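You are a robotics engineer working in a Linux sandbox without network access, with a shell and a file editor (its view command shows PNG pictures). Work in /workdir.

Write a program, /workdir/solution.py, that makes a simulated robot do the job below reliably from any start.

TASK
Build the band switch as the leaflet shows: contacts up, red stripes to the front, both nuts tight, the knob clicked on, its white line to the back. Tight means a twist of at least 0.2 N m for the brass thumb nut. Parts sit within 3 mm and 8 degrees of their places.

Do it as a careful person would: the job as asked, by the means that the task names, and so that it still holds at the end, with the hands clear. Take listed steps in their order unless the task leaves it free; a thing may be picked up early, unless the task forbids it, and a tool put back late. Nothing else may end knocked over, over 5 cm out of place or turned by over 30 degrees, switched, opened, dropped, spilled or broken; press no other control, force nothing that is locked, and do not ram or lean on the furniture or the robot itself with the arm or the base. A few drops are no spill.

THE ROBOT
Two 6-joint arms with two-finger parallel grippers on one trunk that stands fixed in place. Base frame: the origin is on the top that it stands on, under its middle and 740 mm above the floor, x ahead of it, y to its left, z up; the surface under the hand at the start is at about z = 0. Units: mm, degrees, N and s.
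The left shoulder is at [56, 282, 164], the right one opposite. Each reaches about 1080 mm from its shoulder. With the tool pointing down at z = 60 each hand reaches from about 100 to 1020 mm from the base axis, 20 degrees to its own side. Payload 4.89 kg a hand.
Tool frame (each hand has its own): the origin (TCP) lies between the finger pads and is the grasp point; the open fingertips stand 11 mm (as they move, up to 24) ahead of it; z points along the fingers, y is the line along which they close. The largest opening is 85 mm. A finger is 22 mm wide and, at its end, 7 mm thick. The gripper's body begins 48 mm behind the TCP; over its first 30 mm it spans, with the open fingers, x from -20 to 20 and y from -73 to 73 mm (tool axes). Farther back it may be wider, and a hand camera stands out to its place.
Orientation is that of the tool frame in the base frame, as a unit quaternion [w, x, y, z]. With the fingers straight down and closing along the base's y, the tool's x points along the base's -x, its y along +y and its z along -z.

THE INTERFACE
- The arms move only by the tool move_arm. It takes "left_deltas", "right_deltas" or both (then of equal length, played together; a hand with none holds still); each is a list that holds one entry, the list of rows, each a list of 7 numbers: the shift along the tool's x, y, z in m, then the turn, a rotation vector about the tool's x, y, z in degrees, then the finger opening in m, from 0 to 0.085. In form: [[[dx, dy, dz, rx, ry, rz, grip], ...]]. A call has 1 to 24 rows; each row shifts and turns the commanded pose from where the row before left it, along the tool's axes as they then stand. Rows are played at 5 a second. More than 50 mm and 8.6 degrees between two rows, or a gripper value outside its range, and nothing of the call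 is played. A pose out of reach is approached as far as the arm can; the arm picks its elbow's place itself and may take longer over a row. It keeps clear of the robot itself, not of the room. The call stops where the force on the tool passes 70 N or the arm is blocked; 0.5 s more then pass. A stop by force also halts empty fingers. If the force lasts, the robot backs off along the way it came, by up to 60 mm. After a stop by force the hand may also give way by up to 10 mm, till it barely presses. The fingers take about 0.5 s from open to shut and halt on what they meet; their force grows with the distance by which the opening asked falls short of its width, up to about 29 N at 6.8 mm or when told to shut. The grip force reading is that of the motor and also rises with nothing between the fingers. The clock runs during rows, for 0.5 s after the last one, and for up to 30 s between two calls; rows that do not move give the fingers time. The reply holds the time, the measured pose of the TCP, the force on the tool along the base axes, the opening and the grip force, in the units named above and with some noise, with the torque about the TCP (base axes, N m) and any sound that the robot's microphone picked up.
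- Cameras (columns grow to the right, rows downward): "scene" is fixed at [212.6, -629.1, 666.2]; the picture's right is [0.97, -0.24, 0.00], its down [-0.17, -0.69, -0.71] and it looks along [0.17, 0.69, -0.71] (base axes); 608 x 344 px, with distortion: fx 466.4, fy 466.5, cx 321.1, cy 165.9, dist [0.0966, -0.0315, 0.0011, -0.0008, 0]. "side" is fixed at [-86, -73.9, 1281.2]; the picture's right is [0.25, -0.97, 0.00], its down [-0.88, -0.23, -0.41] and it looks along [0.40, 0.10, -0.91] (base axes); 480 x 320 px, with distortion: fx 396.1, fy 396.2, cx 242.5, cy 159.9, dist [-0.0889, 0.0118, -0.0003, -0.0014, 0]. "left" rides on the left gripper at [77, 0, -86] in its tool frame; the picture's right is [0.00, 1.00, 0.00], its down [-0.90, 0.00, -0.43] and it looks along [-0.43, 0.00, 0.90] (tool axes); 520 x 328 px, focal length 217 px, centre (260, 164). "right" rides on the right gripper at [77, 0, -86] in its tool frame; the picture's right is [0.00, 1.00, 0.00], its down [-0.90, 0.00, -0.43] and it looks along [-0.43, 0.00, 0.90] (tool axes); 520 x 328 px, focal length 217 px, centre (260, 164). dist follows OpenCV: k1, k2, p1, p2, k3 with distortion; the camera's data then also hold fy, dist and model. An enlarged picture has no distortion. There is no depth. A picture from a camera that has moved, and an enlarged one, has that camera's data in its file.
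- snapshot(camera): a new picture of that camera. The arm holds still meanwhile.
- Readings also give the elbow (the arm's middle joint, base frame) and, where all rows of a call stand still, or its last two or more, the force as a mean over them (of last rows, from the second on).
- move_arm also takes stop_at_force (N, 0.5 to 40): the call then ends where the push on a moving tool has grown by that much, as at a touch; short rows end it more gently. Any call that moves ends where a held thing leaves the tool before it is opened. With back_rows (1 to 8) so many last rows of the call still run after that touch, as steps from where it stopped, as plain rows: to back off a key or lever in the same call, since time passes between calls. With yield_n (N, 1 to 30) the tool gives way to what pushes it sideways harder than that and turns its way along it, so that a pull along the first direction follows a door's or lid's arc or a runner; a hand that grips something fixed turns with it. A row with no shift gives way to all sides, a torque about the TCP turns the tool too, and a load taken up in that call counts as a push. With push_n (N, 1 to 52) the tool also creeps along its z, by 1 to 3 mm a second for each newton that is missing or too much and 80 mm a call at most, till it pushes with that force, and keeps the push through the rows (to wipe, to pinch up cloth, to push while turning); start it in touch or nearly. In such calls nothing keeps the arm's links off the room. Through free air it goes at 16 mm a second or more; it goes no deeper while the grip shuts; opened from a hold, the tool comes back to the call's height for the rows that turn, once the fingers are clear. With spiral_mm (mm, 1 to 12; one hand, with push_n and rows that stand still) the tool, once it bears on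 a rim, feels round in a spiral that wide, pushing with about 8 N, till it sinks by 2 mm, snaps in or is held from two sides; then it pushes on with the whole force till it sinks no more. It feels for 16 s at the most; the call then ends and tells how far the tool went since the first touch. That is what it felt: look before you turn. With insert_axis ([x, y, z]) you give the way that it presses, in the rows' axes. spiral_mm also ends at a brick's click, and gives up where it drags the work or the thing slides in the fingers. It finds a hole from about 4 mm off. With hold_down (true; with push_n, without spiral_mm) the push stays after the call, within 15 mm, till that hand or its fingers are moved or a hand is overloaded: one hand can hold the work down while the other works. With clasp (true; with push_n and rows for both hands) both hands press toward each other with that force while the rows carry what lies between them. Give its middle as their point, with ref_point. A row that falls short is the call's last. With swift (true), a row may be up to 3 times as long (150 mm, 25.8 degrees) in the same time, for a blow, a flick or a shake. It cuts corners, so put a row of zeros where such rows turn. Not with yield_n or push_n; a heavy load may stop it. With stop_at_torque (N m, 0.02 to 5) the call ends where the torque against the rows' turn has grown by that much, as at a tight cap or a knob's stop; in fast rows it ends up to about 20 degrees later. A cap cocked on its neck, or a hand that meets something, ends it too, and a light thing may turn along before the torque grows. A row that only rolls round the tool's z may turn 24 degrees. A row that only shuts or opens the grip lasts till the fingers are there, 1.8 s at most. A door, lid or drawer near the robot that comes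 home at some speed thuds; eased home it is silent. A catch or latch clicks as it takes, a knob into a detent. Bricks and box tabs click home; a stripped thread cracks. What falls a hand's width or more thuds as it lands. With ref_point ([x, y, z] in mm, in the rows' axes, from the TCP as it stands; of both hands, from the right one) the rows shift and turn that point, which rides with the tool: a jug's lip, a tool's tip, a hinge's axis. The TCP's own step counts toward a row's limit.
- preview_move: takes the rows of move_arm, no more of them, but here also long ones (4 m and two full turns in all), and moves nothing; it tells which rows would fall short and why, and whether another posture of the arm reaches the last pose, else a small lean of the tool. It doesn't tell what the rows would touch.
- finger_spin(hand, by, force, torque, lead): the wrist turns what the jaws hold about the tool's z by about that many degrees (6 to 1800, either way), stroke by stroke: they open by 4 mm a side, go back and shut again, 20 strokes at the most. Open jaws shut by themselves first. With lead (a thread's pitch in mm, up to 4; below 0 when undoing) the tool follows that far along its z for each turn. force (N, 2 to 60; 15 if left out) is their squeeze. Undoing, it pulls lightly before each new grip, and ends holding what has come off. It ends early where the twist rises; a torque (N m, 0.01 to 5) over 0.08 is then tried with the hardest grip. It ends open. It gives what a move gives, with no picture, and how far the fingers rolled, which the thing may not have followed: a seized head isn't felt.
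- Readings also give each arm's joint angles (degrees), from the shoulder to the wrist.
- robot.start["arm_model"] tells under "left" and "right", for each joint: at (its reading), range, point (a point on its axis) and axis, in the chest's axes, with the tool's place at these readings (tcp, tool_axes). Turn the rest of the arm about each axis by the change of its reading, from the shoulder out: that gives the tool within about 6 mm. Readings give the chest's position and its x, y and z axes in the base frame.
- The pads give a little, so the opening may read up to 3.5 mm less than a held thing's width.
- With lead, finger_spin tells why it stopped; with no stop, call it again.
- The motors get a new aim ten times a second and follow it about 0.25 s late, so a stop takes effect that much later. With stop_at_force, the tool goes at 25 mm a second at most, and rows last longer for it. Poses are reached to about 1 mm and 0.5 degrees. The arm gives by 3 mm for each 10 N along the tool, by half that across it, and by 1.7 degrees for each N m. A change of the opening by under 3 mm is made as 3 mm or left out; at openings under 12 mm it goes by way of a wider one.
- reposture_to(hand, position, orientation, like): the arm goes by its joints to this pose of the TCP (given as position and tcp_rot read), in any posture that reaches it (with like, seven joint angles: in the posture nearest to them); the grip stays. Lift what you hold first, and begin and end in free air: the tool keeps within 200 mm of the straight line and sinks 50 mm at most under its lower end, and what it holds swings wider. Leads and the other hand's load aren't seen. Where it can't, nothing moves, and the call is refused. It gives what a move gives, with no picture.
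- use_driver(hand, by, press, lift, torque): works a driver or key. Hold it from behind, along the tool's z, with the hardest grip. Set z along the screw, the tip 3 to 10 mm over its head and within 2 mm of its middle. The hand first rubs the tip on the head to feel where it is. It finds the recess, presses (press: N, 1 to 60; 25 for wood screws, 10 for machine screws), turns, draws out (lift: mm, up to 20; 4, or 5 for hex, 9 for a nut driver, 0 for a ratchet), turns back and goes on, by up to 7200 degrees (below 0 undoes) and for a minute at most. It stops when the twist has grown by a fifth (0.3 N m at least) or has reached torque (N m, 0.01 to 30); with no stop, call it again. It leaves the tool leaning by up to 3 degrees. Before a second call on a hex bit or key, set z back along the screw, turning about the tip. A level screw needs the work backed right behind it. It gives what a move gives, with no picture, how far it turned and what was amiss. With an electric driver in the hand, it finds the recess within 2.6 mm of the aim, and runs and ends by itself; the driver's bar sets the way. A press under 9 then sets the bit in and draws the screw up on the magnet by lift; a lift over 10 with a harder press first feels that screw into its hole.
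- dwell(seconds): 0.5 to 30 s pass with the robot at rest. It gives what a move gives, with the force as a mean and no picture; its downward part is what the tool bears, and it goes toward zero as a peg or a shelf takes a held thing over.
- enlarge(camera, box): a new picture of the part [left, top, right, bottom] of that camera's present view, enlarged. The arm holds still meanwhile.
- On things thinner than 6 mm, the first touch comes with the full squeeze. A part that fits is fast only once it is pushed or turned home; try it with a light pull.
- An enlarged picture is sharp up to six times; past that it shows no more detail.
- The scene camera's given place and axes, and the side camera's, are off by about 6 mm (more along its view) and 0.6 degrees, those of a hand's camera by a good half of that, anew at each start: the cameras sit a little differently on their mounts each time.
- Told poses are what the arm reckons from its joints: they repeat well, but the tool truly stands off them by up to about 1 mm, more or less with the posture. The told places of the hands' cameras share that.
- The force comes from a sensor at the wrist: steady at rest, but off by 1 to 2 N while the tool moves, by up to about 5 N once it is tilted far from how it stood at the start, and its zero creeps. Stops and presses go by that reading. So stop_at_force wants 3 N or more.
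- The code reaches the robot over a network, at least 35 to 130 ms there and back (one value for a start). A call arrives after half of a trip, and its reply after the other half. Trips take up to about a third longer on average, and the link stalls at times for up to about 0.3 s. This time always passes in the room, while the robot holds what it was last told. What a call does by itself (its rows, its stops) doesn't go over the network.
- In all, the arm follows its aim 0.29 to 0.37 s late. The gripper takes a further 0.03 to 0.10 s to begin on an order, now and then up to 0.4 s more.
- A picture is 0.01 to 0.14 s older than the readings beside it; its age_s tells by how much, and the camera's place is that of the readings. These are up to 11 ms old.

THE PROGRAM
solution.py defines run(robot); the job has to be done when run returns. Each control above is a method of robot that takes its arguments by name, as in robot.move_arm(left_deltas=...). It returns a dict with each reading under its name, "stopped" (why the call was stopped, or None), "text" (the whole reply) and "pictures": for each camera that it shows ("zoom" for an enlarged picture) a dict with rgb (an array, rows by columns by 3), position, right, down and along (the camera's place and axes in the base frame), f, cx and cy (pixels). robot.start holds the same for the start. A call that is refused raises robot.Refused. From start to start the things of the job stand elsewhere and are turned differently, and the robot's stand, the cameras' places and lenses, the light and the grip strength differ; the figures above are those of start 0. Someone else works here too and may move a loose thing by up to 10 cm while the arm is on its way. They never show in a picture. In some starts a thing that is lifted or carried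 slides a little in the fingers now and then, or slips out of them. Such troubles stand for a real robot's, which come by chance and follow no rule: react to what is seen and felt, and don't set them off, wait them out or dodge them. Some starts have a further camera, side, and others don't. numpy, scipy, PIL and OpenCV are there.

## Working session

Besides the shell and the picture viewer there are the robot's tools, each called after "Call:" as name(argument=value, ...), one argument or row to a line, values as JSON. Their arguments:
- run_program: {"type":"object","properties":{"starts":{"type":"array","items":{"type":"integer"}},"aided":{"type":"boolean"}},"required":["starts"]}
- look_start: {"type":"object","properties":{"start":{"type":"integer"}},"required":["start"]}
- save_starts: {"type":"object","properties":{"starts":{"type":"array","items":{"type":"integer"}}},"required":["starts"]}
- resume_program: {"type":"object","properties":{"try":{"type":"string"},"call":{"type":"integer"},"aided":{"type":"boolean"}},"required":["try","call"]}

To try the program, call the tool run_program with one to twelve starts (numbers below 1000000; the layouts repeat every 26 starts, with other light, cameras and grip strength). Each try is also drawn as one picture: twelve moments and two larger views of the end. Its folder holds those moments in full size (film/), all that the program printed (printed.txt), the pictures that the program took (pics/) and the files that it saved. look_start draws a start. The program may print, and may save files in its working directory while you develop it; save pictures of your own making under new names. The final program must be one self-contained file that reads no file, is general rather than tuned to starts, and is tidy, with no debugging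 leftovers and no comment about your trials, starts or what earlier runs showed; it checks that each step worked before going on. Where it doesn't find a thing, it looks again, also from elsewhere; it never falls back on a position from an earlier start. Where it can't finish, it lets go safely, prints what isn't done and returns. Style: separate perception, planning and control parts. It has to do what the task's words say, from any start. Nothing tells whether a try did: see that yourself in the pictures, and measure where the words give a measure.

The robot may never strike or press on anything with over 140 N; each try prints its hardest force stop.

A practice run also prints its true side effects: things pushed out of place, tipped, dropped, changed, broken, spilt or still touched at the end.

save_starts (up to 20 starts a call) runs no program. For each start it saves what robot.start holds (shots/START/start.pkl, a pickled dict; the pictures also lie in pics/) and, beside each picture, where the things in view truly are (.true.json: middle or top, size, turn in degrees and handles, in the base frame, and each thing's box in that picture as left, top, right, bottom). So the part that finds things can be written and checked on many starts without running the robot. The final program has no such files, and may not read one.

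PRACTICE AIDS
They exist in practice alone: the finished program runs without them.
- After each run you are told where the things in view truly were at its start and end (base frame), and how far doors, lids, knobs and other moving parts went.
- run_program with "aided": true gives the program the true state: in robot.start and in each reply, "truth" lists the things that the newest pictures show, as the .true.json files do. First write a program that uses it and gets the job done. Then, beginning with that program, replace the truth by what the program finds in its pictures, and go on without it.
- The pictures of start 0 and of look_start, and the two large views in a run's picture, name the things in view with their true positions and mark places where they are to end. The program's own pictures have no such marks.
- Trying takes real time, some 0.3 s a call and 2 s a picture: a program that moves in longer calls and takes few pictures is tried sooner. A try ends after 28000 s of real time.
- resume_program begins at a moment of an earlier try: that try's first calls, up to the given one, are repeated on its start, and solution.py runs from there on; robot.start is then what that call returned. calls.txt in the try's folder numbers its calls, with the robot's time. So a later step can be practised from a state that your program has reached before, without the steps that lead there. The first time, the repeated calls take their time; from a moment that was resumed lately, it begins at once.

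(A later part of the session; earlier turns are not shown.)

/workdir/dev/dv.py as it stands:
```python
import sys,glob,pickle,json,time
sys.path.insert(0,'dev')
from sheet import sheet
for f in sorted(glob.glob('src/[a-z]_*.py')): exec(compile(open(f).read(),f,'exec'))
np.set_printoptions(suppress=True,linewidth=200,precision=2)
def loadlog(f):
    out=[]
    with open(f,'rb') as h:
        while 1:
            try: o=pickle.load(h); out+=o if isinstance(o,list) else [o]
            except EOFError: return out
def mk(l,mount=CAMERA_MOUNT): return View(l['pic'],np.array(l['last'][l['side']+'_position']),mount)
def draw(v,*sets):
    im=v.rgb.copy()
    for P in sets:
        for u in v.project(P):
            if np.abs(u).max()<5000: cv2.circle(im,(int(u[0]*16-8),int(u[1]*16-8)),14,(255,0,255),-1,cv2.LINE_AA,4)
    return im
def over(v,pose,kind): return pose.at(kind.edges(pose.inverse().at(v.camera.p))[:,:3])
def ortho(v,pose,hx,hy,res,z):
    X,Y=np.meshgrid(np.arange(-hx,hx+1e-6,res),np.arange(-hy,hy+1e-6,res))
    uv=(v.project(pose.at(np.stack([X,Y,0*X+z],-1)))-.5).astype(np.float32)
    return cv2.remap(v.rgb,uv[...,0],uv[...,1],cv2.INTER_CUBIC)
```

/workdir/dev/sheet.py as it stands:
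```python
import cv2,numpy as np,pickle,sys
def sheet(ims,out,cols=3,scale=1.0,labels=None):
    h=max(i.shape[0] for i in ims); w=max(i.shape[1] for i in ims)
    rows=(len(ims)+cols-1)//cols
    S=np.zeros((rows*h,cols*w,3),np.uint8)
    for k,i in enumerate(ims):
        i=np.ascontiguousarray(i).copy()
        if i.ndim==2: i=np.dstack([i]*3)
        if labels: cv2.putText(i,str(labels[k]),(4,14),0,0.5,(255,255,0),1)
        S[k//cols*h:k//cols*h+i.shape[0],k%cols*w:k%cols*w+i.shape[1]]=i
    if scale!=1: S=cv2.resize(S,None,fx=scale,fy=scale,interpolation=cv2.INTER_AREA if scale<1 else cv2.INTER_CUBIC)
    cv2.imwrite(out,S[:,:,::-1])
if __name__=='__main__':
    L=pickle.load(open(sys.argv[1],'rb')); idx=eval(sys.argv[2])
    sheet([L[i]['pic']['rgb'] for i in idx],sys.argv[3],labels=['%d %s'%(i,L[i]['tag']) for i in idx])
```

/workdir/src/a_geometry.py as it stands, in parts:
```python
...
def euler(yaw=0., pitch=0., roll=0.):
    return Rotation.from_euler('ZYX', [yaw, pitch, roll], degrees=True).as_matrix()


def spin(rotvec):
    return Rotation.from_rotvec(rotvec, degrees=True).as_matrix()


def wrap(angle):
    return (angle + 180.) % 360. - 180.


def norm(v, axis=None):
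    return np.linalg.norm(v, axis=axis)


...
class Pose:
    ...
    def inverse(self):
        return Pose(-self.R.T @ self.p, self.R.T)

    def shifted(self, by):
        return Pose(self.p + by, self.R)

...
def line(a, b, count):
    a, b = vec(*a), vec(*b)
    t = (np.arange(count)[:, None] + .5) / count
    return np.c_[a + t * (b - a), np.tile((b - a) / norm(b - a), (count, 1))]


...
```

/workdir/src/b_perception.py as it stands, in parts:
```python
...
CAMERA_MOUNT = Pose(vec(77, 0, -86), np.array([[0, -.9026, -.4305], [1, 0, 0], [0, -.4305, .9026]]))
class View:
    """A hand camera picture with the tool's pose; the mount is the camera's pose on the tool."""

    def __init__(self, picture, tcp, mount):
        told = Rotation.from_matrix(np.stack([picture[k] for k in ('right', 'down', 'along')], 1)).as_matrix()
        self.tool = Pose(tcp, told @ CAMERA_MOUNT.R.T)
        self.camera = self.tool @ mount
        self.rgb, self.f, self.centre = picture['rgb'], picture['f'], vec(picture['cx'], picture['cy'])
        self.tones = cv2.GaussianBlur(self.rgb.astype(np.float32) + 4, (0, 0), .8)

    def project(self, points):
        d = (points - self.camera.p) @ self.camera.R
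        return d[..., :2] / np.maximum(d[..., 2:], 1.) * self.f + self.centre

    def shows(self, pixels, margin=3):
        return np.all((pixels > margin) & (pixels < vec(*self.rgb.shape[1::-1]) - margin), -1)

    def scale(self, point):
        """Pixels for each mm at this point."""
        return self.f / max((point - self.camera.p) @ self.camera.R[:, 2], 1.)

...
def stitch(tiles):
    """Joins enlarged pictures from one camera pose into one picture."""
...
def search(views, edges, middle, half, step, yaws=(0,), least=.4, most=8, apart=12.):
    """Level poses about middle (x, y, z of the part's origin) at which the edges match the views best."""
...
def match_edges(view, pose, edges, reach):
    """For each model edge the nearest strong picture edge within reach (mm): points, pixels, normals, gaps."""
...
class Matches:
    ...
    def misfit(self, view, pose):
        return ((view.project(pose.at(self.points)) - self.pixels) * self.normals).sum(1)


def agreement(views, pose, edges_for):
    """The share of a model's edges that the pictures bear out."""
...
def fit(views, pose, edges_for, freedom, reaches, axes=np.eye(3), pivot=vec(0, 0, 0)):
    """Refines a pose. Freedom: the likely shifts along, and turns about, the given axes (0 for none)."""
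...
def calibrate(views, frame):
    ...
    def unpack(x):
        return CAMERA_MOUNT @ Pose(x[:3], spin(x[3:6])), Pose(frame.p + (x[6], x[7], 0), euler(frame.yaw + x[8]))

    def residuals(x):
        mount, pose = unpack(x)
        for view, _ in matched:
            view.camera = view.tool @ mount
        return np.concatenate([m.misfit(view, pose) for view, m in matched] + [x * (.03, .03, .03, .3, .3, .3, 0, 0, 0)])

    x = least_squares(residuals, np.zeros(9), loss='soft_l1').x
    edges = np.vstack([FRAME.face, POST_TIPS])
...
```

```bash
cd /workdir; python - <<'E'
p='src/b_perception.py'; s=open(p).read()
s=s.replace('''        return CAMERA_MOUNT @ Pose(x[:3], spin(x[3:6])), Pose(frame.p + (x[6], x[7], 0), euler(frame.yaw + x[8]))
''','''        return CAMERA_MOUNT @ Pose(x[:3], spin(x[3:6])), Pose(frame.p * (1, 1, 0) + x[6:9], euler(frame.yaw + x[9]))
''')
s=s.replace('''        return np.concatenate([m.misfit(view, pose) for view, m in matched] + [x * (.03, .03, .03, .3, .3, .3, 0, 0, 0)])

    x = least_squares(residuals, np.zeros(9), loss='soft_l1').x''','''        priors = x * (.03, .03, .03, .3, .3, .3, 0, 0, .5, 0)
        return np.concatenate([m.misfit(view, pose) for view, m in matched] + [priors])

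    x = least_squares(residuals, np.zeros(10), loss='soft_l1').x''')
s+='''def tint(view, points):
    """The median colour at these points against the mat's: logs of red and of blue over green."""
    colours = view.colours(points)
    return np.median(np.log(colours[:, ::2] / colours[:, 1:2]), 0) - view.mat


def face_forward(view, pose, z):
    """The pose turned so that the red stripe lies on its -x side, and how red that stripe is."""
    redness = [tint(view, pose.at(line((x, -14, z), (x, 14, z), 9)[:, :3]))[0] for x in (-22.5, 22.5)]
    return (pose if redness[0] > redness[1] else pose @ Pose(np.zeros(3), euler(180))), abs(redness[0] - redness[1])


def find_frame(views, middle, half):
    for pose in search(views, FRAME.face, vec(*middle, 0), half, 2., np.arange(-90, 90, 4), least=.3, most=3, apart=40):
        for view in views:
            seen = fit([view], pose, FRAME.edges, (5, 5, 8, 0, 0, 3), (5, 3, 2))
            seen, redness = face_forward(view, seen, FRAME.height)
            if agreement([view], seen, FRAME.edges) > .6 and redness > .25:
                return Pose(seen.p * (1, 1, 0), seen.R)
    return None


def track_frame(view, frame, covered):
    """The frame's pose again, as it has a little play in its holder."""
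    edges = POST_TIPS if covered else np.vstack([BASE_PLATE, POST_TIPS])
    return fit([view], frame, lambda eye: edges, (.5, .5, 0, 0, 0, .3), (1.2, .8, .6))


@dataclass(eq=False)
class Part:
    kind: Kind
    pose: Pose
    quality: float = 0.

    def covers(self, point, margin=0.):
        local = abs(self.pose.inverse().at(point))
        return local[0] < self.kind.width / 2 + margin and local[1] < self.kind.length / 2 + margin


def has_colour(view, kind, pose):
    """Whether the part's top has the colours of its kind."""
    if kind.flat:
        patches = [arc(0, y, kind.height, 6, 10)[:, :3] for y in (-36, 36)]
    else:
        patches = [arc(0, 0, kind.height, (kind.width / 2 + kind.bore) / 2, 16)[:, :3]]
    red, blue = tint(view, pose.at(np.vstack(patches)))
    if kind is DIAL:
        return blue - red > .25
    if kind is KNOB:
        line_, body = (view.colours(pose.at(line((x, 0, 22), (3 * x, 0, 22), 6)[:, :3])).mean() for x in (4, -4))
        return line_ > 1.3 * body
    if kind in (WHITE_WAFER, BROWN_WAFER):
        return red > .15 and (red > .85) == (kind is BROWN_WAFER)
    return red > .15


def locate(views, kind, pose, coarse=1.):
    """Fits a part that lies level at about this pose; None if it doesn't look like its kind."""
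    pose = fit(views, pose, kind.edges, (2, 2, 0, 0, 0, 5 * bool(kind.period)), (2 * coarse, coarse, .6))
    if kind is DIAL:
        pose = face_forward(views[0], pose, kind.height)[0]
    showing = [view for view in views if view.shows(view.project(pose.p + kind.height * UP))]
    if 2 * sum(has_colour(view, kind, pose) for view in showing) < max(len(showing), 1):
        return None
    return Part(kind, pose, agreement(showing, pose, kind.edges))


def find_parts(views, kinds, middle, half, frame):
    """The loose parts of these kinds that the views show about middle."""
    found = []
    for kind in kinds:
        step = 1.5 if kind.flat else .7
        yaws = np.arange(0, 180, 3) if kind.flat else np.arange(0, kind.period or 1, 15)
        for support in kind.supports:
            for pose in search(views, kind.face, vec(*middle, support), half, step, yaws, least=.33, most=14,
                               apart=kind.width * .8):
                part = locate(views, kind, pose, step * 1.3)
                if part and part.quality > .55:
                    found.append(part)
    kept = [Part(FRAME, frame)]
    for part in sorted(found, key=lambda part: (not part.kind.flat, -part.quality)):
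        if not any(other.covers(part.pose.p, 3) for other in kept):
            kept.append(part)
    return kept[1:]


def look_closely(view, part):
    """The part's exact pose from a close view; None if it is no longer there."""
    kind = part.kind
    yaws = part.pose.yaw + np.arange(-6, 7, 2) if kind.period else (0,)
    for pose in search([view], kind.face, part.pose.p, 6, .7 if kind.flat else .35, yaws, least=.25, most=1):
        seen = locate([view], kind, pose)
        if seen and seen.quality > .5:
            depth = fit([view], seen.pose, kind.edges, (2, 2, 6, 0, 0, 0), (1., .6)).p[2] - seen.pose.p[2]
            return seen if abs(depth) < 3.5 else None
    return None


def held_pose(view, kind, grip):
    """The held part's pose on the tool, as it may have slid in the fingers, and how well it matches."""
    expected, axes, top = view.tool @ grip, view.tool.R, kind.height * UP
    yaws = expected.yaw + np.arange(-12, 13, 2) if kind.period else (0,)
    level = expected.at(top) - top
    starts = [expected] + [Pose(pose.at(top) - turned @ top, turned)
                           for pose in search([view], kind.face, level, 12, .7 if kind.flat else .3, yaws, .2, 1)
                           for turned in [euler(pose.yaw - expected.yaw if kind.period else 0) @ expected.R]]
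    freedom = (4, 2, 4, 2, 8, 4) if kind.flat else (4, 1, 4, 0, 0, 0)
    face = (lambda eye: kind.face)
    pose = max((fit([view], start, face, freedom, (2, 1, .6), axes, top) for start in starts),
               key=lambda pose: agreement([view], pose, face))
    if kind is KNOB:
        pose = fit([view], pose, face, (1, 1, 1, 0, 0, 8), (1.5, 1, .6), pose.R, top)
    if not kind.flat:
        pose = max((tipped(pose, top, axes[:, 1] * angle) for angle in np.arange(-24, 24.1, 1.)),
                   key=lambda trial: lower_rim_score(view, kind, trial) - .004 * angle_between(trial, pose))
    return view.tool.inverse() @ pose, agreement([view], pose, face)


def tipped(pose, pivot, rotvec):
    return Pose(pose.at(pivot) - spin(rotvec) @ pose.R @ pivot, spin(rotvec) @ pose.R)


def angle_between(a, b):
    return np.degrees(np.arccos(np.clip(a.R[:, 2] @ b.R[:, 2], -1, 1)))


def lower_rim_score(view, kind, pose):
    """How well a round part's lower edges, which tell its tilt, match the picture."""
    edges = kind.edges(pose.inverse().at(view.camera.p))[len(kind.face):]
    if not len(edges):
        return 0.
    gaps = match_edges(view, pose, edges, .5).gaps / view.scale(pose.p)
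    return np.exp(-(gaps / .2) ** 2).sum() / (len(edges) + 8)


'''
s=s.replace('''    def project(self, points):''','''        thin = self.tones[::8, ::8].reshape(-1, 3)
        self.mat = np.median(np.log(thin[:, ::2] / thin[:, 1:2]), 0) if mat is None else mat

    def project(self, points):''').replace('''(0, 0), .8)

        thin''','''(0, 0), .8)
        thin''').replace("def __init__(self, picture, tcp, mount):","def __init__(self, picture, tcp, mount, mat=None):")
open(p,'w').write(s)
E
cat > src/c_planning.py <<'E'
# ====================================================================================== planning

LEAN = 35.
CARRY_HEIGHT = 116.
TRAVEL_HEIGHT = 160.
PARKS = {'left': (420., 420., 300.), 'right': (400., -320., 300.)}
SURVEYS = [('right', (340, -150)), ('left', (315, 260)), ('left', (320, 60)), ('right', (250, -40)),
           ('left', (240, 160)), ('right', (400, -330)), ('left', (400, 430))]
SURVEY_AREA = (215, 260)


@dataclass
class Aim:
    """A pose of the tool as a place and yaw, lean and roll. The yaw is not wrapped, as the wrist isn't."""
    p: np.ndarray
    angles: np.ndarray

    @classmethod
    def of(cls, pose, near_yaw):
        angles = Rotation.from_matrix(pose.R @ TOOL_DOWN).as_euler('ZYX', degrees=True)
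        angles[0] = near_yaw + wrap(angles[0] - near_yaw)
        return cls(pose.p, angles)

    @property
    def pose(self):
        return Pose(self.p, euler(*self.angles) @ TOOL_DOWN)

    def raised(self, by):
        return Aim(self.p + by * UP, self.angles)

    def at_least(self, height):
        return self.raised(max(0., height - self.p[2]))


def rows_through(aims, opening, step, turn):
    """Rows for move_arm that lead from the first aim through the others."""
    rows, last = [], aims[0].pose
    for a, b in zip(aims, aims[1:]):
        count = int(np.ceil(max(norm(b.p - a.p) / step, abs(b.angles - a.angles).sum() / turn, 1e-3)))
        for t in np.arange(1, count + 1) / count:
            pose = Aim(a.p + t * (b.p - a.p), a.angles + t * (b.angles - a.angles)).pose
            change, last = last.inverse() @ pose, pose
            rows.append([*change.p / 1000, *Rotation.from_matrix(change.R).as_rotvec(degrees=True), opening / 1000])
    return [[float(v) for v in row] for row in rows]


def route(start, goal, height):
    """Up, across and down again."""
    return [start.at_least(height), goal.at_least(height), goal]


def viewpoint(target, distance, yaw, lean):
    """The tool's aim that shows target from this distance, clear of the fingers."""
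    aim = Aim(np.zeros(3), vec(yaw, lean, 0))
    camera = aim.pose @ CAMERA_MOUNT
    return Aim(target - camera.at(distance * vec(0, -.2, .98)), aim.angles)


def survey_aims(middle):
    return [Aim(vec(middle[0] + 60, middle[1] + y, 350), vec(0, 12, 0)) for y in (-70, 70)]


def calibration_aims(frame):
    return [viewpoint(frame.p + 45 * UP, distance, yaw, lean)
            for yaw, lean, distance in ((0, -18, 220), (90, 22, 230), (0, 15, 200), (-90, 22, 230))]


def fingertip(opening):
    """How far the fingertips stand ahead of the TCP."""
    return float(np.interp(opening, [0, 14, 28, 56, 85], [23.9, 24.3, 23.7, 19.6, 11]))


def grip_for(kind, side_yaw, lean, room_below):
    """The part's pose on the tool, with the fingers as deep as the room below its underside lets them."""
    s, c = np.sin(np.radians(lean)), np.cos(np.radians(lean))
    tool = Aim(np.zeros(3), vec(side_yaw, lean, 0)).pose
    tip = euler(side_yaw) @ vec(-9 * s, 0, 1.5 - room_below + 11 * abs(s))
    return Pose(tip - tool.R[:, 2] * fingertip(kind.width), tool.R).inverse()


def hand_points(opening):
    """Points all over the fingers, the gripper's body and the camera, in the tool's frame."""
    half, tip = opening / 2, fingertip(opening)
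    blocks = [((-11, half, tip - 20), (11, half + 8, tip)), ((-12, half, tip - 40), (12, half + 16, tip - 20)),
              ((-20, half, -48), (20, half + 30, tip - 40)), ((-20, 0, -78), (20, max(half + 30, 55), -48)),
              ((-45, 0, -200), (45, 50, -78)), ((45, 0, -105), (100, 30, -70))]
    points = np.vstack([np.stack(np.meshgrid(*(np.linspace(a, b, int((b - a) / 9) + 2) for a, b in zip(low, high))), -1)
                        .reshape(-1, 3) for low, high in blocks])
    return np.vstack([points, points * (1, -1, 1)])


def obstacles(frame, parts):
    """Upright boxes, each as a pose and its half extents."""
    boxes = [(frame, vec(45, 70, 14)), (frame, vec(12, 92, 10)), (frame, vec(28, 53, SHAFT_TOP + 6))]
    return boxes + [(part.pose, vec(part.kind.width / 2, part.kind.length / 2, part.kind.height)) for part in parts]


def clearance(points, boxes):
    return min(norm(np.maximum(abs(pose.inverse().at(points)) - half, 0), 1).min() for pose, half in boxes)


@dataclass
class Plan:
    """How one hand takes a part and sets it in: its grip and the tool's yaw at both ends."""
    side: str
    grip: Pose
    opening: float
    take_yaw: float
    place_yaw: float
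    cost: float = 0.

    def take(self, part):
        pose = part.pose
        if not part.kind.period:
            pose = Pose(pose.p, euler(self.take_yaw - self.place_yaw))
        elif part.kind.period == 180 and abs(wrap(Aim.of(pose @ self.grip.inverse(), 0).angles[0] - self.take_yaw)) > 90:
            pose = pose @ Pose(np.zeros(3), euler(180))
        return Aim.of(pose @ self.grip.inverse(), self.take_yaw)

    def place(self, frame, step, height):
        return Aim.of(frame @ Pose(vec(0, step.y, height)) @ self.grip.inverse(), self.place_yaw)


def plans_for(part, step, frame, others):
    """Ways to take this part, the best first. The tool leans so that its camera looks down the part's hole."""
    kind, boxes = part.kind, obstacles(frame, others)
    opening = kind.width + 16
    points = np.vstack([hand_points(opening), hand_points(kind.width)])
    on_rails = kind.flat and part.pose.p[2] > WAFER_REST / 2
    plans = []
    for place_yaw in ([90 * np.sign(step.y)] if step.y else [-90, 90]):
        if kind.period:
            yaws = [part.pose.yaw + place_yaw + kind.period * k for k in range(-3, 4)]
        else:
            yaws = np.arange(-180, 226, 15)
        for lean in (LEAN, 20, 0):
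            grip = grip_for(kind, place_yaw, lean, 9 * on_rails)
            for yaw in (yaw for yaw in yaws if -181 < yaw < 226):
                plan = Plan('', grip, opening, yaw, place_yaw)
                tool = plan.take(part).pose
                room = min(clearance(tool.shifted(z * UP).at(points), boxes) for z in (0, 30))
                outward = max(0., (tool.at((0, 0, -200))[0] - 520) / 30)
                cost = abs(yaw - place_yaw) / 90 + abs(lean - LEAN) / 8 + max(0., 10 - room) / 2 + outward
                for side, sign in (('left', 1), ('right', -1)):
                    across = max(0., -sign * (part.pose.p[1] - frame.p[1] - 50) / 30)
                    if room > 2:
                        plans.append(Plan(side, grip, opening, yaw, place_yaw, cost + across + (place_yaw * sign > 0) / 2))
    return sorted(plans, key=lambda plan: plan.cost)


E
cat > src/d_control.py <<'E'
# ======================================================================================= control

TIGHTENING_TORQUE = .3
THREAD_PITCH = .8


class Trouble(Exception):
    """A step did not go as planned."""


class Lost(Trouble):
    """The part is not where it was thought to be."""


class Hand:
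    """One arm with its gripper and its camera."""

    def __init__(self, robot, side):
        self.robot, self.side, self.reply = robot, side, robot.start
        self.opening, self.mount, self.mat, self.frame = 85., CAMERA_MOUNT, None, None
        self.joint_signs = np.round(vec(*robot.start['arm_model'][side]['axis'])[[0, -1], 2])
        self.yaw_offset = Aim.of(self.pose, 0).angles[0] - self.wrist_yaw

    def read(self, name):
        return np.array(self.reply[self.side + '_' + name], float)

    @property
    def pose(self):
        return Pose(self.read('position'), Rotation.from_quat(np.roll(self.read('tcp_rot'), -1)).as_matrix())

    @property
    def wrist_yaw(self):
        return self.read('joint angles')[[0, -1]] @ self.joint_signs

    @property
    def aim(self):
        return Aim.of(self.pose, self.wrist_yaw + self.yaw_offset)

    @property
    def gap(self):
        return float(self.read('finger_gap'))

    def play(self, rows, **options):
        """Plays rows and tells why they were stopped, if they were."""
        for i in range(0, len(rows), 24):
            self.reply = self.robot.move_arm(**{self.side + '_deltas': [rows[i:i + 24]]}, **options)
            if self.reply['stopped']:
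                break
        return self.reply['stopped']

    def still(self, count=1):
        return [[0.] * 6 + [self.opening / 1000]] * count

    def move(self, *aims, step=40., turn=8.):
        """A move through free air that has to arrive."""
        stopped = self.play(rows_through([self.aim, *aims], self.opening, step, turn) + self.still())
        if stopped or norm(self.pose.p - aims[-1].p) > 8:
            raise Trouble('the %s hand did not arrive (%s)' % (self.side, stopped or 'out of reach'))

    def settle(self, aim, within=.3):
        for _ in range(3):
            self.move(aim)
            if norm(self.pose.p - aim.p) < within:
                break

    def travel(self, goal, height=TRAVEL_HEIGHT):
        self.move(*route(self.aim, goal, height))

    def shift(self, by, step=10., **options):
        """Shifts the tool in the base frame, and tells why it was stopped, if it was."""
        aim = self.aim
        return self.play(rows_through([aim, Aim(aim.p + by, aim.angles)], self.opening, step, 8.), **options)

    def set_opening(self, opening):
        self.opening = opening
        self.play(self.still())

    def reaches(self, *aims):
        rows = rows_through([self.aim, *aims], self.opening, 400., 60.)
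        return len(rows) <= 24 and 'short' not in self.robot.preview_move(**{self.side + '_deltas': [rows]})['text']

    def pixels(self, points):
        """Where the whole picture of the camera shows these points."""
        lens = self.robot.start['pictures'][self.side]
        d = (self.pose @ self.mount).inverse().at(points)
        return d[:, :2] / np.maximum(d[:, 2:], 1.) * lens['f'] + (lens['cx'], lens['cy'])

    def enlarged(self, middle, width):
        size = vec(*self.robot.start['pictures'][self.side]['rgb'].shape[1::-1])
        half = size / 2 * np.clip(width / size[0], 1 / 6, 1)
        middle = np.clip(middle, half, size - half)
        box_ = [int(round(v)) for v in (*(middle - half), *(middle + half))]
        return self.robot.enlarge(camera=self.side, box=box_)['pictures']['zoom']

    def look(self, point, radius):
        """An enlarged view that holds a ball of this radius about point."""
        middle, rim = self.pixels([point, point + radius * (self.pose @ self.mount).R[:, 0]])
        return View(self.enlarged(middle, 3.2 * norm(rim - middle)), self.pose.p, self.mount, self.mat)

    def panorama(self, middle, half):
        """A sharp view of a part of the table, joined from enlarged pictures that leave the fingers out."""
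        columns = self.pixels([(middle[0], middle[1] + y, 0) for y in (-half[1], half[1])])[:, 0]
        left, right = np.clip(np.sort(columns), 0, 520)
        tiles = [self.enlarged((u, v), 174) for v in (55, 150)
                 for u in np.linspace(left + 87, right - 87, int(np.ceil((right - left) / 170)))]
        view = View(stitch(tiles), self.pose.p, self.mount)
        self.mat = view.mat
        return view


class Builder:
    """Works through the leaflet."""

    def __init__(self, robot):
        self.robot = robot
        self.hands = {side: Hand(robot, side) for side in ('right', 'left')}
        self.todo, self.loose = list(LEAFLET), []
        self.active, self.frame, self.taken_from = None, None, None

    # ------------------------------------------------------------------------------- looking about

    def use(self, side):
        """The hand of this side, once the other is out of its way."""
        if self.active and self.active.side != side:
            self.park(self.active)
        self.active = self.hands[side]
        return self.active

    @staticmethod
    def park(hand):
        start, goal = hand.aim.at_least(TRAVEL_HEIGHT), Aim(vec(*PARKS[hand.side]), np.zeros(3))
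        hand.move(start, start.at_least(230), goal)

    def get_ready(self):
        """Parks the hands, finds the frame and calibrates each hand's camera on it."""
        for hand in self.hands.values():
            hand.travel(Aim(vec(*PARKS[hand.side]), np.zeros(3)), 340)
        for side, middle in SURVEYS:
            hand = self.use(side)
            hand.move(survey_aims(middle)[side == 'right'])
            self.frame = find_frame([hand.panorama(middle, SURVEY_AREA)], middle, SURVEY_AREA)
            if self.frame:
                break
        else:
            raise Trouble('the frame was not found')
        for side in ('left', 'right'):
            self.calibrate(self.use(side))

    def calibrate(self, hand):
        views = []
        for height in (0, 30):
            for aim in calibration_aims(self.frame):
                if hand.reaches(aim.raised(height)):
                    hand.move(aim.raised(height))
                    hand.play(hand.still())
                    views.append(hand.look(self.frame.p + 30 * UP, 75))
            result = calibrate(views, self.frame)
            if result:
                hand.mount, hand.frame = result
                self.frame = hand.frame
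                return
        raise Trouble("the %s hand's camera could not be calibrated" % hand.side)

    def survey(self, side, middle):
        """Looks at an area from two places and brings the list of loose parts up to date."""
        hand, views = self.use(side), []
        for aim in sorted(survey_aims(middle), key=lambda aim: norm(aim.p - hand.pose.p)):
            if hand.reaches(*route(hand.aim, aim, TRAVEL_HEIGHT)):
                hand.travel(aim)
                views.append(hand.panorama(middle, SURVEY_AREA))
        if views:
            seen = find_parts(views, {step.kind for step in self.todo}, middle, SURVEY_AREA, self.frame)
            self.loose = seen + [old for old in self.loose
                                 if np.any(abs(old.pose.p[:2] - middle) > vec(*SURVEY_AREA) - 50)
                                 and not any(new.covers(old.pose.p, 3) for new in seen)]

    def parts_of(self, kind, near=None):
        """The loose parts of a kind; if none is known, it looks for them."""
        if near is None:
            near = vec(*SURVEYS[kind.flat][1])
        for side, middle in sorted(SURVEYS, key=lambda survey: norm(near[:2] - survey[1]) + 150 * (survey not in SURVEYS[:2])):
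            if any(part.kind is kind for part in self.loose):
                break
            self.survey(side, middle)
        return [part for part in self.loose if part.kind is kind]

    # ---------------------------------------------------------------------------- taking and placing

    def choose(self, step):
        """A part for this step and a plan for it that the arm can carry out."""
        parts = self.parts_of(step.kind)
        if not parts:
            raise Trouble('no %s was found' % step.kind.name)
        options = [(plan, part) for part in parts
                   for plan in plans_for(part, step, self.frame, [p for p in self.loose if p is not part])]
        for plan, part in sorted(options, key=lambda option: option[0].cost):
            hand = self.use(plan.side)
            take, place = plan.take(part), plan.place(hand.frame, step, step.release)
            if hand.reaches(*route(hand.aim, take, TRAVEL_HEIGHT), *route(take, place, TRAVEL_HEIGHT)):
                return plan, part
        raise Trouble('the %s is out of reach' % step.kind.name)

    def take(self, hand, plan, part):
        kind = part.kind
        hand.opening = plan.opening
        hand.travel(plan.take(part).raised(25 + kind.height))
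        seen = look_closely(hand.look(part.pose.p + kind.height * UP, kind.length / 2 + 12), part)
        self.loose.remove(part)
        if not seen:
            raise Lost('the %s is no longer where it was' % kind.name)
        aim = plan.take(seen)
        hand.settle(aim.raised(kind.height + 3), .5)
        if hand.shift(aim.p - hand.pose.p, 4., stop_at_force=6) and hand.pose.p[2] > aim.p[2] + 3:
            raise Lost('something is in the way of the fingers at the %s' % kind.name)
        plan.grip = Pose(aim.p - hand.pose.p).inverse().inverse() and plan.grip
        hand.set_opening(0)
        self.taken_from = hand.aim
        self.check_hold(hand, kind)
        hand.shift(14 * UP, 4.)
        self.check_hold(hand, kind)

    @staticmethod
    def check_hold(hand, kind):
        if not kind.width - 4 < hand.gap < kind.width + 3:
            raise Lost('the %s is not in the fingers' % kind.name)

    def line_up(self, hand, plan, step):
        """Brings the held part over its post, going by how it now sits in the fingers."""
        kind = step.kind
        for _ in range(3):
            self.check_hold(hand, kind)
            view = hand.look((hand.pose @ plan.grip).at(kind.height * UP), kind.length / 2 + 8)
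            grip, quality = held_pose(view, kind, plan.grip)
            if quality < .4:
                raise Trouble('the %s was not made out in the fingers' % kind.name)
            moved = norm(grip.p - plan.grip.p) > 2.5 or angle_between(grip, plan.grip) > 4
            plan.grip = grip
            hand.settle(plan.place(hand.frame, step, step.post_top + (8 if moved else 3)))
            if not moved:
                return

    @staticmethod
    def height_of(hand, plan):
        return (hand.pose @ plan.grip).p[2] - hand.frame.p[2]

    def lower(self, hand, plan, step):
        """Slides the held part down its post. Where it catches, it is eased sideways. False if it is not on."""
        goal = step.release - 1.5
        nudges = [np.zeros(3)] + [euler(137.5 * k) @ vec(.45 * np.sqrt(k), 0, 0) for k in range(1, 14)]
        for nudge in nudges:
            aim = plan.place(hand.frame, step, self.height_of(hand, plan))
            hand.shift((aim.p - hand.pose.p + nudge) * (1, 1, 0))
            hand.shift((goal - self.height_of(hand, plan)) * UP, 2., stop_at_force=6)
            self.check_hold(hand, step.kind)
            if self.height_of(hand, plan) < step.release + 1.5:
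                return True
            hand.shift(1.5 * UP)
        return False

    def set_in(self, hand, plan, step):
        above = plan.place(hand.frame, step, step.post_top + 10)
        hand.travel(above, plan.place(hand.frame, step, CARRY_HEIGHT).p[2])
        for _ in range(3):
            self.line_up(hand, plan, step)
            if self.lower(hand, plan, step):
                hand.set_opening(plan.opening)
                self.taken_from = None
                return
            hand.shift((step.post_top + 10 - self.height_of(hand, plan)) * UP, 4.)
        raise Trouble('the %s does not go on' % step)

    def follow_frame(self, hand, plan, step):
        """Draws the hand back and notes how the frame now lies in its holder."""
        hand.move(plan.place(hand.frame, step, 135))
        view = hand.look(hand.frame.at((0, 0, ROD_TOP)), 52)
        change = track_frame(view, hand.frame, step.seat >= 78) @ hand.frame.inverse()
        for each in self.hands.values():
            each.frame = change @ each.frame

    # ----------------------------------------------------------------------------------- fastening

    def tighten(self, hand, step):
        """Runs a nut that rests on its thread down, till the twist has risen to the torque."""
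        hand.opening = NUT.width + 12
        aim = Aim(hand.frame.at((0, step.y, step.release + 3 + fingertip(NUT.width))), vec(90 * np.sign(step.y), 0, 0))
        hand.move(hand.aim.at_least(TRAVEL_HEIGHT), aim.at_least(TRAVEL_HEIGHT))
        hand.settle(aim.raised(14))
        hand.shift(aim.p - hand.pose.p, 3., stop_at_force=6)
        for _ in range(6):
            hand.reply = self.robot.finger_spin(hand=hand.side, by=1800, force=15, torque=TIGHTENING_TORQUE,
                                                lead=THREAD_PITCH)
            if 'torque' in (hand.reply['stopped'] or ''):
                hand.shift(45 * UP)
                return
        raise Trouble('the %s is not tight' % step)

    def press_home(self, hand, step):
        """Presses the knob down with the shut fingertips till it clicks."""
        top = hand.frame.at((0, 0, step.seat + KNOB.height + fingertip(0)))
        aim = Aim(top, vec(hand.aim.angles[0], 0, 0))
        hand.opening = 0
        hand.move(hand.aim.at_least(TRAVEL_HEIGHT), aim.at_least(TRAVEL_HEIGHT), aim.raised(6))
        for force in (25, 35):
            hand.shift(-20 * UP, 1., stop_at_force=force)
            clicked = 'snap' in str(hand.reply.get('heard'))
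            hand.move(aim.raised(6))
            if clicked:
                return
        raise Trouble('the knob did not click on')

    # --------------------------------------------------------------------------------- the whole job

    def let_go(self):
        """Puts a held part back where it was taken, opens the fingers and draws the hand up."""
        hand, origin, self.taken_from = self.active, self.taken_from, None
        if origin and hand.gap > 5:
            hand.travel(origin.raised(20))
            hand.shift(-21 * UP, 2., stop_at_force=5)
        hand.set_opening(min(max(hand.gap, 14) + 14, 85))
        hand.move(hand.aim.at_least(TRAVEL_HEIGHT))

    def do(self, step):
        for attempt in range(5):
            plan, part = self.choose(step)
            hand = self.use(plan.side)
            try:
                self.take(hand, plan, part)
                self.set_in(hand, plan, step)
                break
            except Trouble as trouble:
                print('%s; trying again' % trouble)
                self.let_go()
                self.survey(*min(SURVEYS[:2], key=lambda survey: norm(part.pose.p[:2] - survey[1])))
        else:
            raise Trouble('the %s could not be set in' % step)
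        if step.kind is KNOB:
            self.press_home(hand, step)
        else:
            self.follow_frame(hand, plan, step)
        if step.kind is NUT:
            self.tighten(hand, step)

    def build(self):
        self.get_ready()
        while self.todo:
            self.do(self.todo[0])
            self.todo.pop(0)


def run(robot):
    builder = Builder(robot)
    try:
        builder.build()
        print('The band switch is built.')
    except (Trouble, robot.Refused) as trouble:
        print('Stopped: %s. Not done: %s.' % (trouble, ', '.join(map(str, builder.todo))))
    try:
        if builder.active:
            builder.let_go()
            builder.park(builder.active)
    except (Trouble, robot.Refused) as trouble:
        print('The hand is not parked: %s.' % trouble)
E
sed -i '/plan.grip = Pose(aim.p - hand.pose.p).inverse/d' src/d_control.py
cat > dev/dbg.py <<'E'


# ---- debug wrapper
import pickle as _pk, traceback as _tb
_S={'robot':None,'truth':None,'tag':'','n':0,'t':0}
def _note(*a):
    with open('trace.txt','a') as f: print('[%d %.0f]'%(_S['n'],_S['t']),*a,file=f)
def _log(**k):
    with open('log.pkl','ab') as f: _pk.dump(k,f)
np.set_printoptions(suppress=True,linewidth=200,precision=2)
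class _R:
    def __init__(s,r): s._r=r; s.start=r.start; s.Refused=r.Refused
    def __getattr__(s,n):
        f=getattr(s._r,n)
        def g(**k):
            r=f(**k); _S['n']+=1; _S['t']=r.get('time',_S['t'])
            if 'truth' in r: _S['truth']=r['truth']
            if n in('move_arm','finger_spin','dwell'):
                sd=k.get('hand') or ('left' if 'left_deltas' in k else 'right')
                o={a:b for a,b in k.items() if 'deltas' not in a}
                if o or r['stopped'] or r.get('heard'):
                    _note('   ',n,sd,o,'p',r[sd+'_position'],'F',r[sd+'_contact_force'],'T',r[sd+'_ft_torque'],'gap',r[sd+'_finger_gap'],r[sd+'_gripper_force'],'STOP' if r['stopped'] else '',r['stopped'] or '',r.get('heard',''),r.get('fingers rolled',''))
            if n=='preview_move' and 'short' in r['text']: _note('    preview',r['text'][:150].replace('\n',' '))
            return r
        return g
_vi=View.__init__
def _vinit(s,picture,tcp,mount,mat=None):
    _vi(s,picture,tcp,mount,mat); _S['v']=_S.get('v',-1)+1; s.id=_S['v']
    pic=dict(picture); pic['rgb']=cv2.imencode('.png',pic['rgb'])[1]
    _log(what='view',id=s.id,pic=pic,tcp=tcp,mount=(mount.p,mount.R),mat=mat,truth=_S['truth'],tag=_S['tag'],n=_S['n'])
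View.__init__=_vinit
def _ser(x):
    if isinstance(x,View): return ('view',x.id)
    if isinstance(x,Pose): return ('pose',x.p,x.R)
    if isinstance(x,Kind): return ('kind',x.name)
    if isinstance(x,Part): return ('part',x.kind.name,x.pose.p,x.pose.R,x.quality)
    if isinstance(x,(list,tuple,set)): return [_ser(i) for i in x]
    return x
def _show(x):
    if isinstance(x,View): return 'v%d'%x.id
    if isinstance(x,Pose): return '%s yaw %.1f tilt %.1f'%(x.p,x.yaw,x.tilt)
    if isinstance(x,Kind): return x.name
    if isinstance(x,Part): return '<%s %s q%.2f>'%(x.kind.name,_show(x.pose),x.quality)
    if isinstance(x,Plan): return '<%s take %.0f place %.0f cost %.1f lean %.0f>'%(x.side,x.take_yaw,x.place_yaw,x.cost,np.degrees(np.arccos(-x.grip.R[2,2])))
    if isinstance(x,Hand): return x.side
    if isinstance(x,(list,tuple)): return '('+', '.join(_show(i) for i in x)+')'
    if isinstance(x,float): return '%.2f'%x
    if isinstance(x,(Builder,set)): return ''
    return str(x)
def _wrapf(name):
    f=globals()[name]
    def g(*a):
        r=f(*a); _log(what=name,args=_ser(a),res=_ser(r),n=_S['n'])
        if name=='held_pose':
            v=a[0]; e,m=v.tool@a[2],v.tool@r[0]
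            _note('  held',_show(v),a[1].name,'shift',m.p-e.p,'turn',Rotation.from_matrix(m.R@e.R.T).as_rotvec(degrees=True),'q %.2f'%r[1])
        elif name=='look_closely': _note('  close',_show(a[0]),_show(r),r and r.pose.p-a[1].pose.p)
        elif name=='track_frame': _note('  track',_show(a[0]),r.p-a[1].p,'%.2f'%(r.yaw-a[1].yaw))
        else: _note(' ',name,_show(a[0]),_show(r))
        return r
    globals()[name]=g
for _n in ('calibrate','find_frame','find_parts','look_closely','held_pose','track_frame'): _wrapf(_n)
def _wrapm(name,show=False):
    f=getattr(Builder,name)
    def g(s,*a):
        _S['tag']=name+' '+(s.todo[0].kind.name if s.todo else '')
        if name=='do': _note('DO',a[0])
        try: r=f(s,*a)
        except Trouble as e: _note('  TROUBLE in',name,e); raise
        if show: _note('  ',name,_show(r))
        return r
    setattr(Builder,name,g)
for _n in ('do','take','line_up','survey','follow_frame','tighten','press_home','let_go'): _wrapm(_n)
for _n in ('choose','lower'): _wrapm(_n,True)
_run=run
def run(robot):
    try: _run(_R(robot))
    except Exception: print(_tb.format_exc()[-1200:]); _note(_tb.format_exc())
E
cat > build.sh <<'E'
#!/bin/bash
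# usage: build.sh [extra files...]
cd /workdir; cat src/[a-z]_*.py "$@" > solution.py; python -c "import ast;ast.parse(open('solution.py').read())"; wc -l solution.py
E
chmod +x build.sh
cat > dev/x_survey.py <<'E'

def _build(self):
    self.get_ready()
    for s in SURVEYS[:2]: self.survey(*s)
    print(len(self.loose))
Builder.build=_build
E
./build.sh dev/dbg.py dev/x_survey.py
```

```text
1117 solution.py
```

Call:
run_program(
  starts=[6,13,22],
  aided=true,
)

```text
start 6: the program ran to its end; ended at 87 s after 69 calls; force stops 0; side effects: none; picture: runs/013_start6/film.png
truly, at the start (base frame, mm): white wafer middle [309.0, 304.0, 21.0], turned -123.0 degrees; brown wafer middle [235.0, 351.0, 21.0], turned -123.0 degrees; blue dial plate middle [383.0, 256.0, 20.0], turned -123.0 degrees; long white spacer middle [457.0, -106.0, 18.0], turned -101.0 degrees; short brass spacer middle [447.0, -155.0, 15.0], turned -101.0 degrees; long white spacer middle [437.0, -204.0, 18.0], turned -101.0 degrees; long white spacer middle [403.0, -95.0, 18.0], turned -101.0 degrees; short brass spacer middle [393.0, -144.0, 15.0], turned -101.0 degrees; long white spacer middle [384.0, -193.0, 18.0], turned -101.0 degrees; brass thumb nut middle [318.0, -85.0, 7.0], turned -96.0 degrees; brass thumb nut middle [233.0, -71.0, 7.0], turned -73.0 degrees; pointer knob middle [248.0, -171.0, 11.0], turned -54.0 degrees; leaflet middle [628.0, 50.0, 133.0], turned -90.0 degrees; peg board middle [420.0, -149.0, 9.0], turned -101.0 degrees; wafer rest middle [309.0, 304.0, 9.0], turned -123.0 degrees; switch frame middle [300.0, 50.0, 55.0], turned -90.0 degrees
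truly, at the end (base frame, mm): white wafer middle [309.0, 304.0, 21.0], turned -123.0 degrees; brown wafer middle [235.0, 351.0, 21.0], turned -123.0 degrees; blue dial plate middle [383.0, 256.0, 20.0], turned -123.0 degrees; long white spacer middle [457.0, -106.0, 18.0], turned -101.0 degrees; short brass spacer middle [447.0, -155.0, 15.0], turned -101.0 degrees; long white spacer middle [437.0, -204.0, 18.0], turned -101.0 degrees; long white spacer middle [403.0, -95.0, 18.0], turned -101.0 degrees; short brass spacer middle [393.0, -144.0, 15.0], turned -101.0 degrees; long white spacer middle [384.0, -193.0, 18.0], turned -101.0 degrees; brass thumb nut middle [318.0, -85.0, 7.0], turned -96.0 degrees; brass thumb nut middle [233.0, -71.0, 7.0], turned -73.0 degrees; pointer knob middle [248.0, -171.0, 11.0], turned -54.0 degrees; wafer rest middle [309.0, 304.0, 9.0], turned -123.0 degrees; peg board middle [420.0, -149.0, 9.0], turned -101.0 degrees; switch part carton middle [670.0, 520.0, 35.0], turned -85.0 degrees
12
The band switch is built.

start 13: the program ran to its end; ended at 86 s after 69 calls; force stops 0; side effects: none; picture: runs/013_start13/film.png
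truly, at the start (base frame, mm): white wafer middle [350.0, 234.0, 21.0], turned -76.0 degrees; brown wafer middle [264.0, 213.0, 21.0], turned -76.0 degrees; blue dial plate middle [435.0, 255.0, 20.0], turned -76.0 degrees; long white spacer middle [480.0, -71.0, 18.0], turned -89.0 degrees; short brass spacer middle [481.0, -121.0, 15.0], turned -89.0 degrees; long white spacer middle [481.0, -171.0, 18.0], turned -89.0 degrees; long white spacer middle [425.0, -72.0, 18.0], turned -89.0 degrees; short brass spacer middle [426.0, -122.0, 15.0], turned -89.0 degrees; long white spacer middle [426.0, -172.0, 18.0], turned -89.0 degrees; brass thumb nut middle [183.0, -43.0, 7.0], turned -68.0 degrees; brass thumb nut middle [234.0, -122.0, 7.0], turned -86.0 degrees; pointer knob middle [205.0, -215.0, 11.0], turned -76.0 degrees; leaflet middle [634.0, 50.0, 133.0], turned -90.0 degrees; switch part carton middle [670.0, 520.0, 35.0], turned -85.0 degrees; peg board middle [453.0, -122.0, 9.0], turned -89.0 degrees; wafer rest middle [350.0, 234.0, 9.0], turned -76.0 degrees
truly, at the end (base frame, mm): white wafer middle [350.0, 234.0, 21.0], turned -76.0 degrees; brown wafer middle [264.0, 213.0, 21.0], turned -76.0 degrees; blue dial plate middle [435.0, 255.0, 20.0], turned -76.0 degrees; long white spacer middle [480.0, -71.0, 18.0], turned -89.0 degrees; short brass spacer middle [481.0, -121.0, 15.0], turned -89.0 degrees; long white spacer middle [481.0, -171.0, 18.0], turned -89.0 degrees; long white spacer middle [425.0, -72.0, 18.0], turned -89.0 degrees; short brass spacer middle [426.0, -122.0, 15.0], turned -89.0 degrees; long white spacer middle [426.0, -172.0, 18.0], turned -89.0 degrees; brass thumb nut middle [183.0, -43.0, 7.0], turned -68.0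 degrees; brass thumb nut middle [234.0, -122.0, 7.0], turned -86.0 degrees; pointer knob middle [205.0, -215.0, 11.0], turned -76.0 degrees; wafer rest middle [350.0, 234.0, 9.0], turned -76.0 degrees; peg board middle [453.0, -122.0, 9.0], turned -89.0 degrees; switch part carton middle [670.0, 520.0, 35.0], turned -85.0 degrees
12
The band switch is built.

start 22: the program ran to its end; ended at 84 s after 69 calls; force stops 0; side effects: none; picture: runs/013_start22/film.png
truly, at the start (base frame, mm): white wafer middle [306.0, 308.0, 21.0], turned -87.0 degrees; brown wafer middle [218.0, 304.0, 21.0], turned -87.0 degrees; blue dial plate middle [393.0, 312.0, 20.0], turned -87.0 degrees; long white spacer middle [443.0, -94.0, 18.0], turned -92.0 degrees; short brass spacer middle [441.0, -144.0, 15.0], turned -92.0 degrees; long white spacer middle [440.0, -194.0, 18.0], turned -92.0 degrees; long white spacer middle [388.0, -92.0, 18.0], turned -92.0 degrees; short brass spacer middle [386.0, -142.0, 15.0], turned -92.0 degrees; long white spacer middle [385.0, -192.0, 18.0], turned -92.0 degrees; brass thumb nut middle [387.0, 24.0, 7.0], turned -80.0 degrees; brass thumb nut middle [198.0, -140.0, 7.0], turned -100.0 degrees; pointer knob middle [204.0, -83.0, 11.0], turned -81.0 degrees; leaflet middle [629.0, 50.0, 133.0], turned -90.0 degrees; switch part carton middle [670.0, 520.0, 35.0], turned -85.0 degrees; peg board middle [414.0, -143.0, 9.0], turned -92.0 degrees; switch frame middle [300.0, 50.0, 55.0], turned -90.0 degrees
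truly, at the end (base frame, mm): white wafer middle [306.0, 308.0, 21.0], turned -87.0 degrees; brown wafer middle [218.0, 304.0, 21.0], turned -87.0 degrees; blue dial plate middle [393.0, 312.0, 20.0], turned -87.0 degrees; long white spacer middle [443.0, -94.0, 18.0], turned -92.0 degrees; short brass spacer middle [441.0, -144.0, 15.0], turned -92.0 degrees; long white spacer middle [440.0, -194.0, 18.0], turned -92.0 degrees; long white spacer middle [388.0, -92.0, 18.0], turned -92.0 degrees; short brass spacer middle [386.0, -142.0, 15.0], turned -92.0 degrees; long white spacer middle [385.0, -192.0, 18.0], turned -92.0 degrees; brass thumb nut middle [387.0, 24.0, 7.0], turned -80.0 degrees; brass thumb nut middle [198.0, -140.0, 7.0], turned -100.0 degrees; pointer knob middle [204.0, -83.0, 11.0], turned -81.0 degrees; wafer rest middle [306.0, 308.0, 9.0], turned -87.0 degrees; peg board middle [414.0, -143.0, 9.0], turned -92.0 degrees; switch part carton middle [670.0, 520.0, 35.0], turned -85.0 degrees
12
The band switch is built.
```

```bash
cd /workdir; wc -l src/*; cat >> dev/dv.py <<'E'
KINDS={k.name:k for k in (BRASS_SPACER,LONG_SPACER,WHITE_WAFER,BROWN_WAFER,DIAL,NUT,KNOB,FRAME)}
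TN={'dial plate':'blue dial plate','thumb nut':'brass thumb nut','knob':'pointer knob'}
class Run:
    def __init__(s,d):
        s.d=d; s.L=loadlog(d+'/log.pkl'); s.V={l['id']:l for l in s.L if l['what']=='view'}
    def view(s,i):
        l=s.V[i]; pic=dict(l['pic']); pic['rgb']=cv2.imdecode(pic['rgb'],1)
        v=View(pic,l['tcp'],Pose(*l['mount']),l['mat']); v.id=i; v.truth=l['truth']; v.tag=l['tag']; return v
    def de(s,x):
        if isinstance(x,tuple):
            if x[0]=='view': return s.view(x[1])
            if x[0]=='pose': return Pose(x[1],x[2])
            if x[0]=='kind': return KINDS[x[1]]
            if x[0]=='part': return Part(KINDS[x[1]],Pose(x[2],x[3]),x[4])
        if isinstance(x,list): return [s.de(i) for i in x]
        return x
    def calls(s,name): 
        for l in s.L:
            if l['what']==name: yield s.de(l['args']),s.de(l['res'])
def start_truth(n):
    T={}
    for f in glob.glob('shots/%d/pics/*.true.json'%(n%26)):
        j=json.load(open(f)); j=j['things'] if isinstance(j,dict) else j
        for t in j: T[t['name'],tuple(t['centre'])]=t
    return list(T.values())
def runs(pat): return sorted(glob.glob('runs/'+pat),key=lambda d:(d[:8],int(d.split('start')[1])))
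E
cat > dev/t4.py <<'E'
from dv import *
for d in runs(sys.argv[1]):
    R=Run(d); n=int(d.split('start')[1]); T=start_truth(n); out=[];cnt=0
    for k,(a,res) in enumerate(R.calls('find_parts')):
        if k>1: break
        t0=time.time(); res=find_parts(*a); t0=time.time()-t0
        for p in res:
            c=[t for t in T if t['name']==TN.get(p.kind.name,p.kind.name)]
            t=min(c,key=lambda t:norm(vec(*t['centre'][:2])-p.pose.p[:2])); e=norm(vec(*t['centre'][:2],t['foot_top_z'][0])-p.pose.p)
            ey=wrap((p.pose.yaw-t['yaw']-90)*360/p.kind.period)*p.kind.period/360 if p.kind.period else 0
            cnt+=1; out.append('%s %.2f%s'%(p.kind.name[:5],p.quality,' BAD(%.0f,%.0f)%s'%(e,ey,p.pose.p) if e>2.5 or abs(ey)>6 else ''))
    print(n,cnt,'%.1fs'%t0,' '.join(out))
E
ls shots/0 shots/0/pics | head -20; PYTHONPATH=$PYTHONPATH:dev python dev/t4.py '013*'; cut -c1-200 runs/013_start6/trace.txt; cat > dev/v1.py <<'E'
from dv import *
R=Run('runs/013_start13')
ims=[]
for a,res in R.calls('find_parts'):
    for v in a[0]: ims.append(draw(v,*[over(v,p.pose,p.kind)[::3] for p in res]))
sheet(ims,'pics/a.png',cols=2)
E
PYTHONPATH=$PYTHONPATH:dev python dev/v1.py
```

```text
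  196 src/a_geometry.py
  326 src/b_perception.py
  150 src/c_planning.py
  361 src/d_control.py
 1033 total
shots/0:
pics
start.pkl

shots/0/pics:
000_left.json
000_left.png
000_left.true.json
000_right.json
000_right.png
000_right.true.json
000_scene.json
000_scene.png
000_scene.true.json
000_side.json
000_side.png
000_side.true.json
6 12 6.4s short 0.90 short 0.88 long  0.85 long  0.84 thumb 0.81 long  0.78 long  0.78 thumb 0.76 knob 0.76 white 1.00 dial  0.97 white 0.91 BAD(87,0)[235.44 351.01  18.  ]
13 12 6.0s short 0.96 long  0.95 thumb 0.94 short 0.93 long  0.89 long  0.85 long  0.85 thumb 0.83 knob 0.79 white 0.98 white 0.93 BAD(89,0)[264.23 212.19  18.  ] dial  0.92
22 13 6.1s short 0.87 short 0.87 long  0.85 long  0.81 long  0.79 knob 0.78 thumb 0.77 long  0.76 thumb 0.71 white 0.98 dial  0.95 white 0.94 BAD(89,-0)[217.49 304.26  18.  ] thumb 0.86
[7 8]   find_frame (v0) [297.88  50.03   0.  ] yaw -0.1 tilt 0.0
[24 31]   calibrate (v1, v2, v3, v4) ([ 77.55  -2.61 -85.2 ] yaw 89.5 tilt 25.5, [299.82  50.08  -0.1 ] yaw 0.0 tilt 0.0)
[41 54]   calibrate (v5, v6, v7, v8) ([ 74.    -0.47 -82.53] yaw 90.0 tilt 25.5, [299.73  49.92  -0.37] yaw -0.1 tilt 0.0)
[53 62]   find_parts (v9, v10) (<short brass spacer [ 392.81 -143.6     8.  ] yaw 0.0 tilt 0.0 q0.90>, <short brass spacer [ 446.87 -154.34    8.  ] yaw 0.0 tilt 0.0 q0.88>, <long white spacer [ 456.3
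[66 76]   find_parts (v11, v12) (<white wafer [309.47 303.43  18.  ] yaw 147.5 tilt 0.0 q1.00>, <dial plate [383.52 255.94  18.  ] yaw -32.7 tilt 0.0 q0.97>, <white wafer [235.44 351.01  18.  ] yaw 14
```

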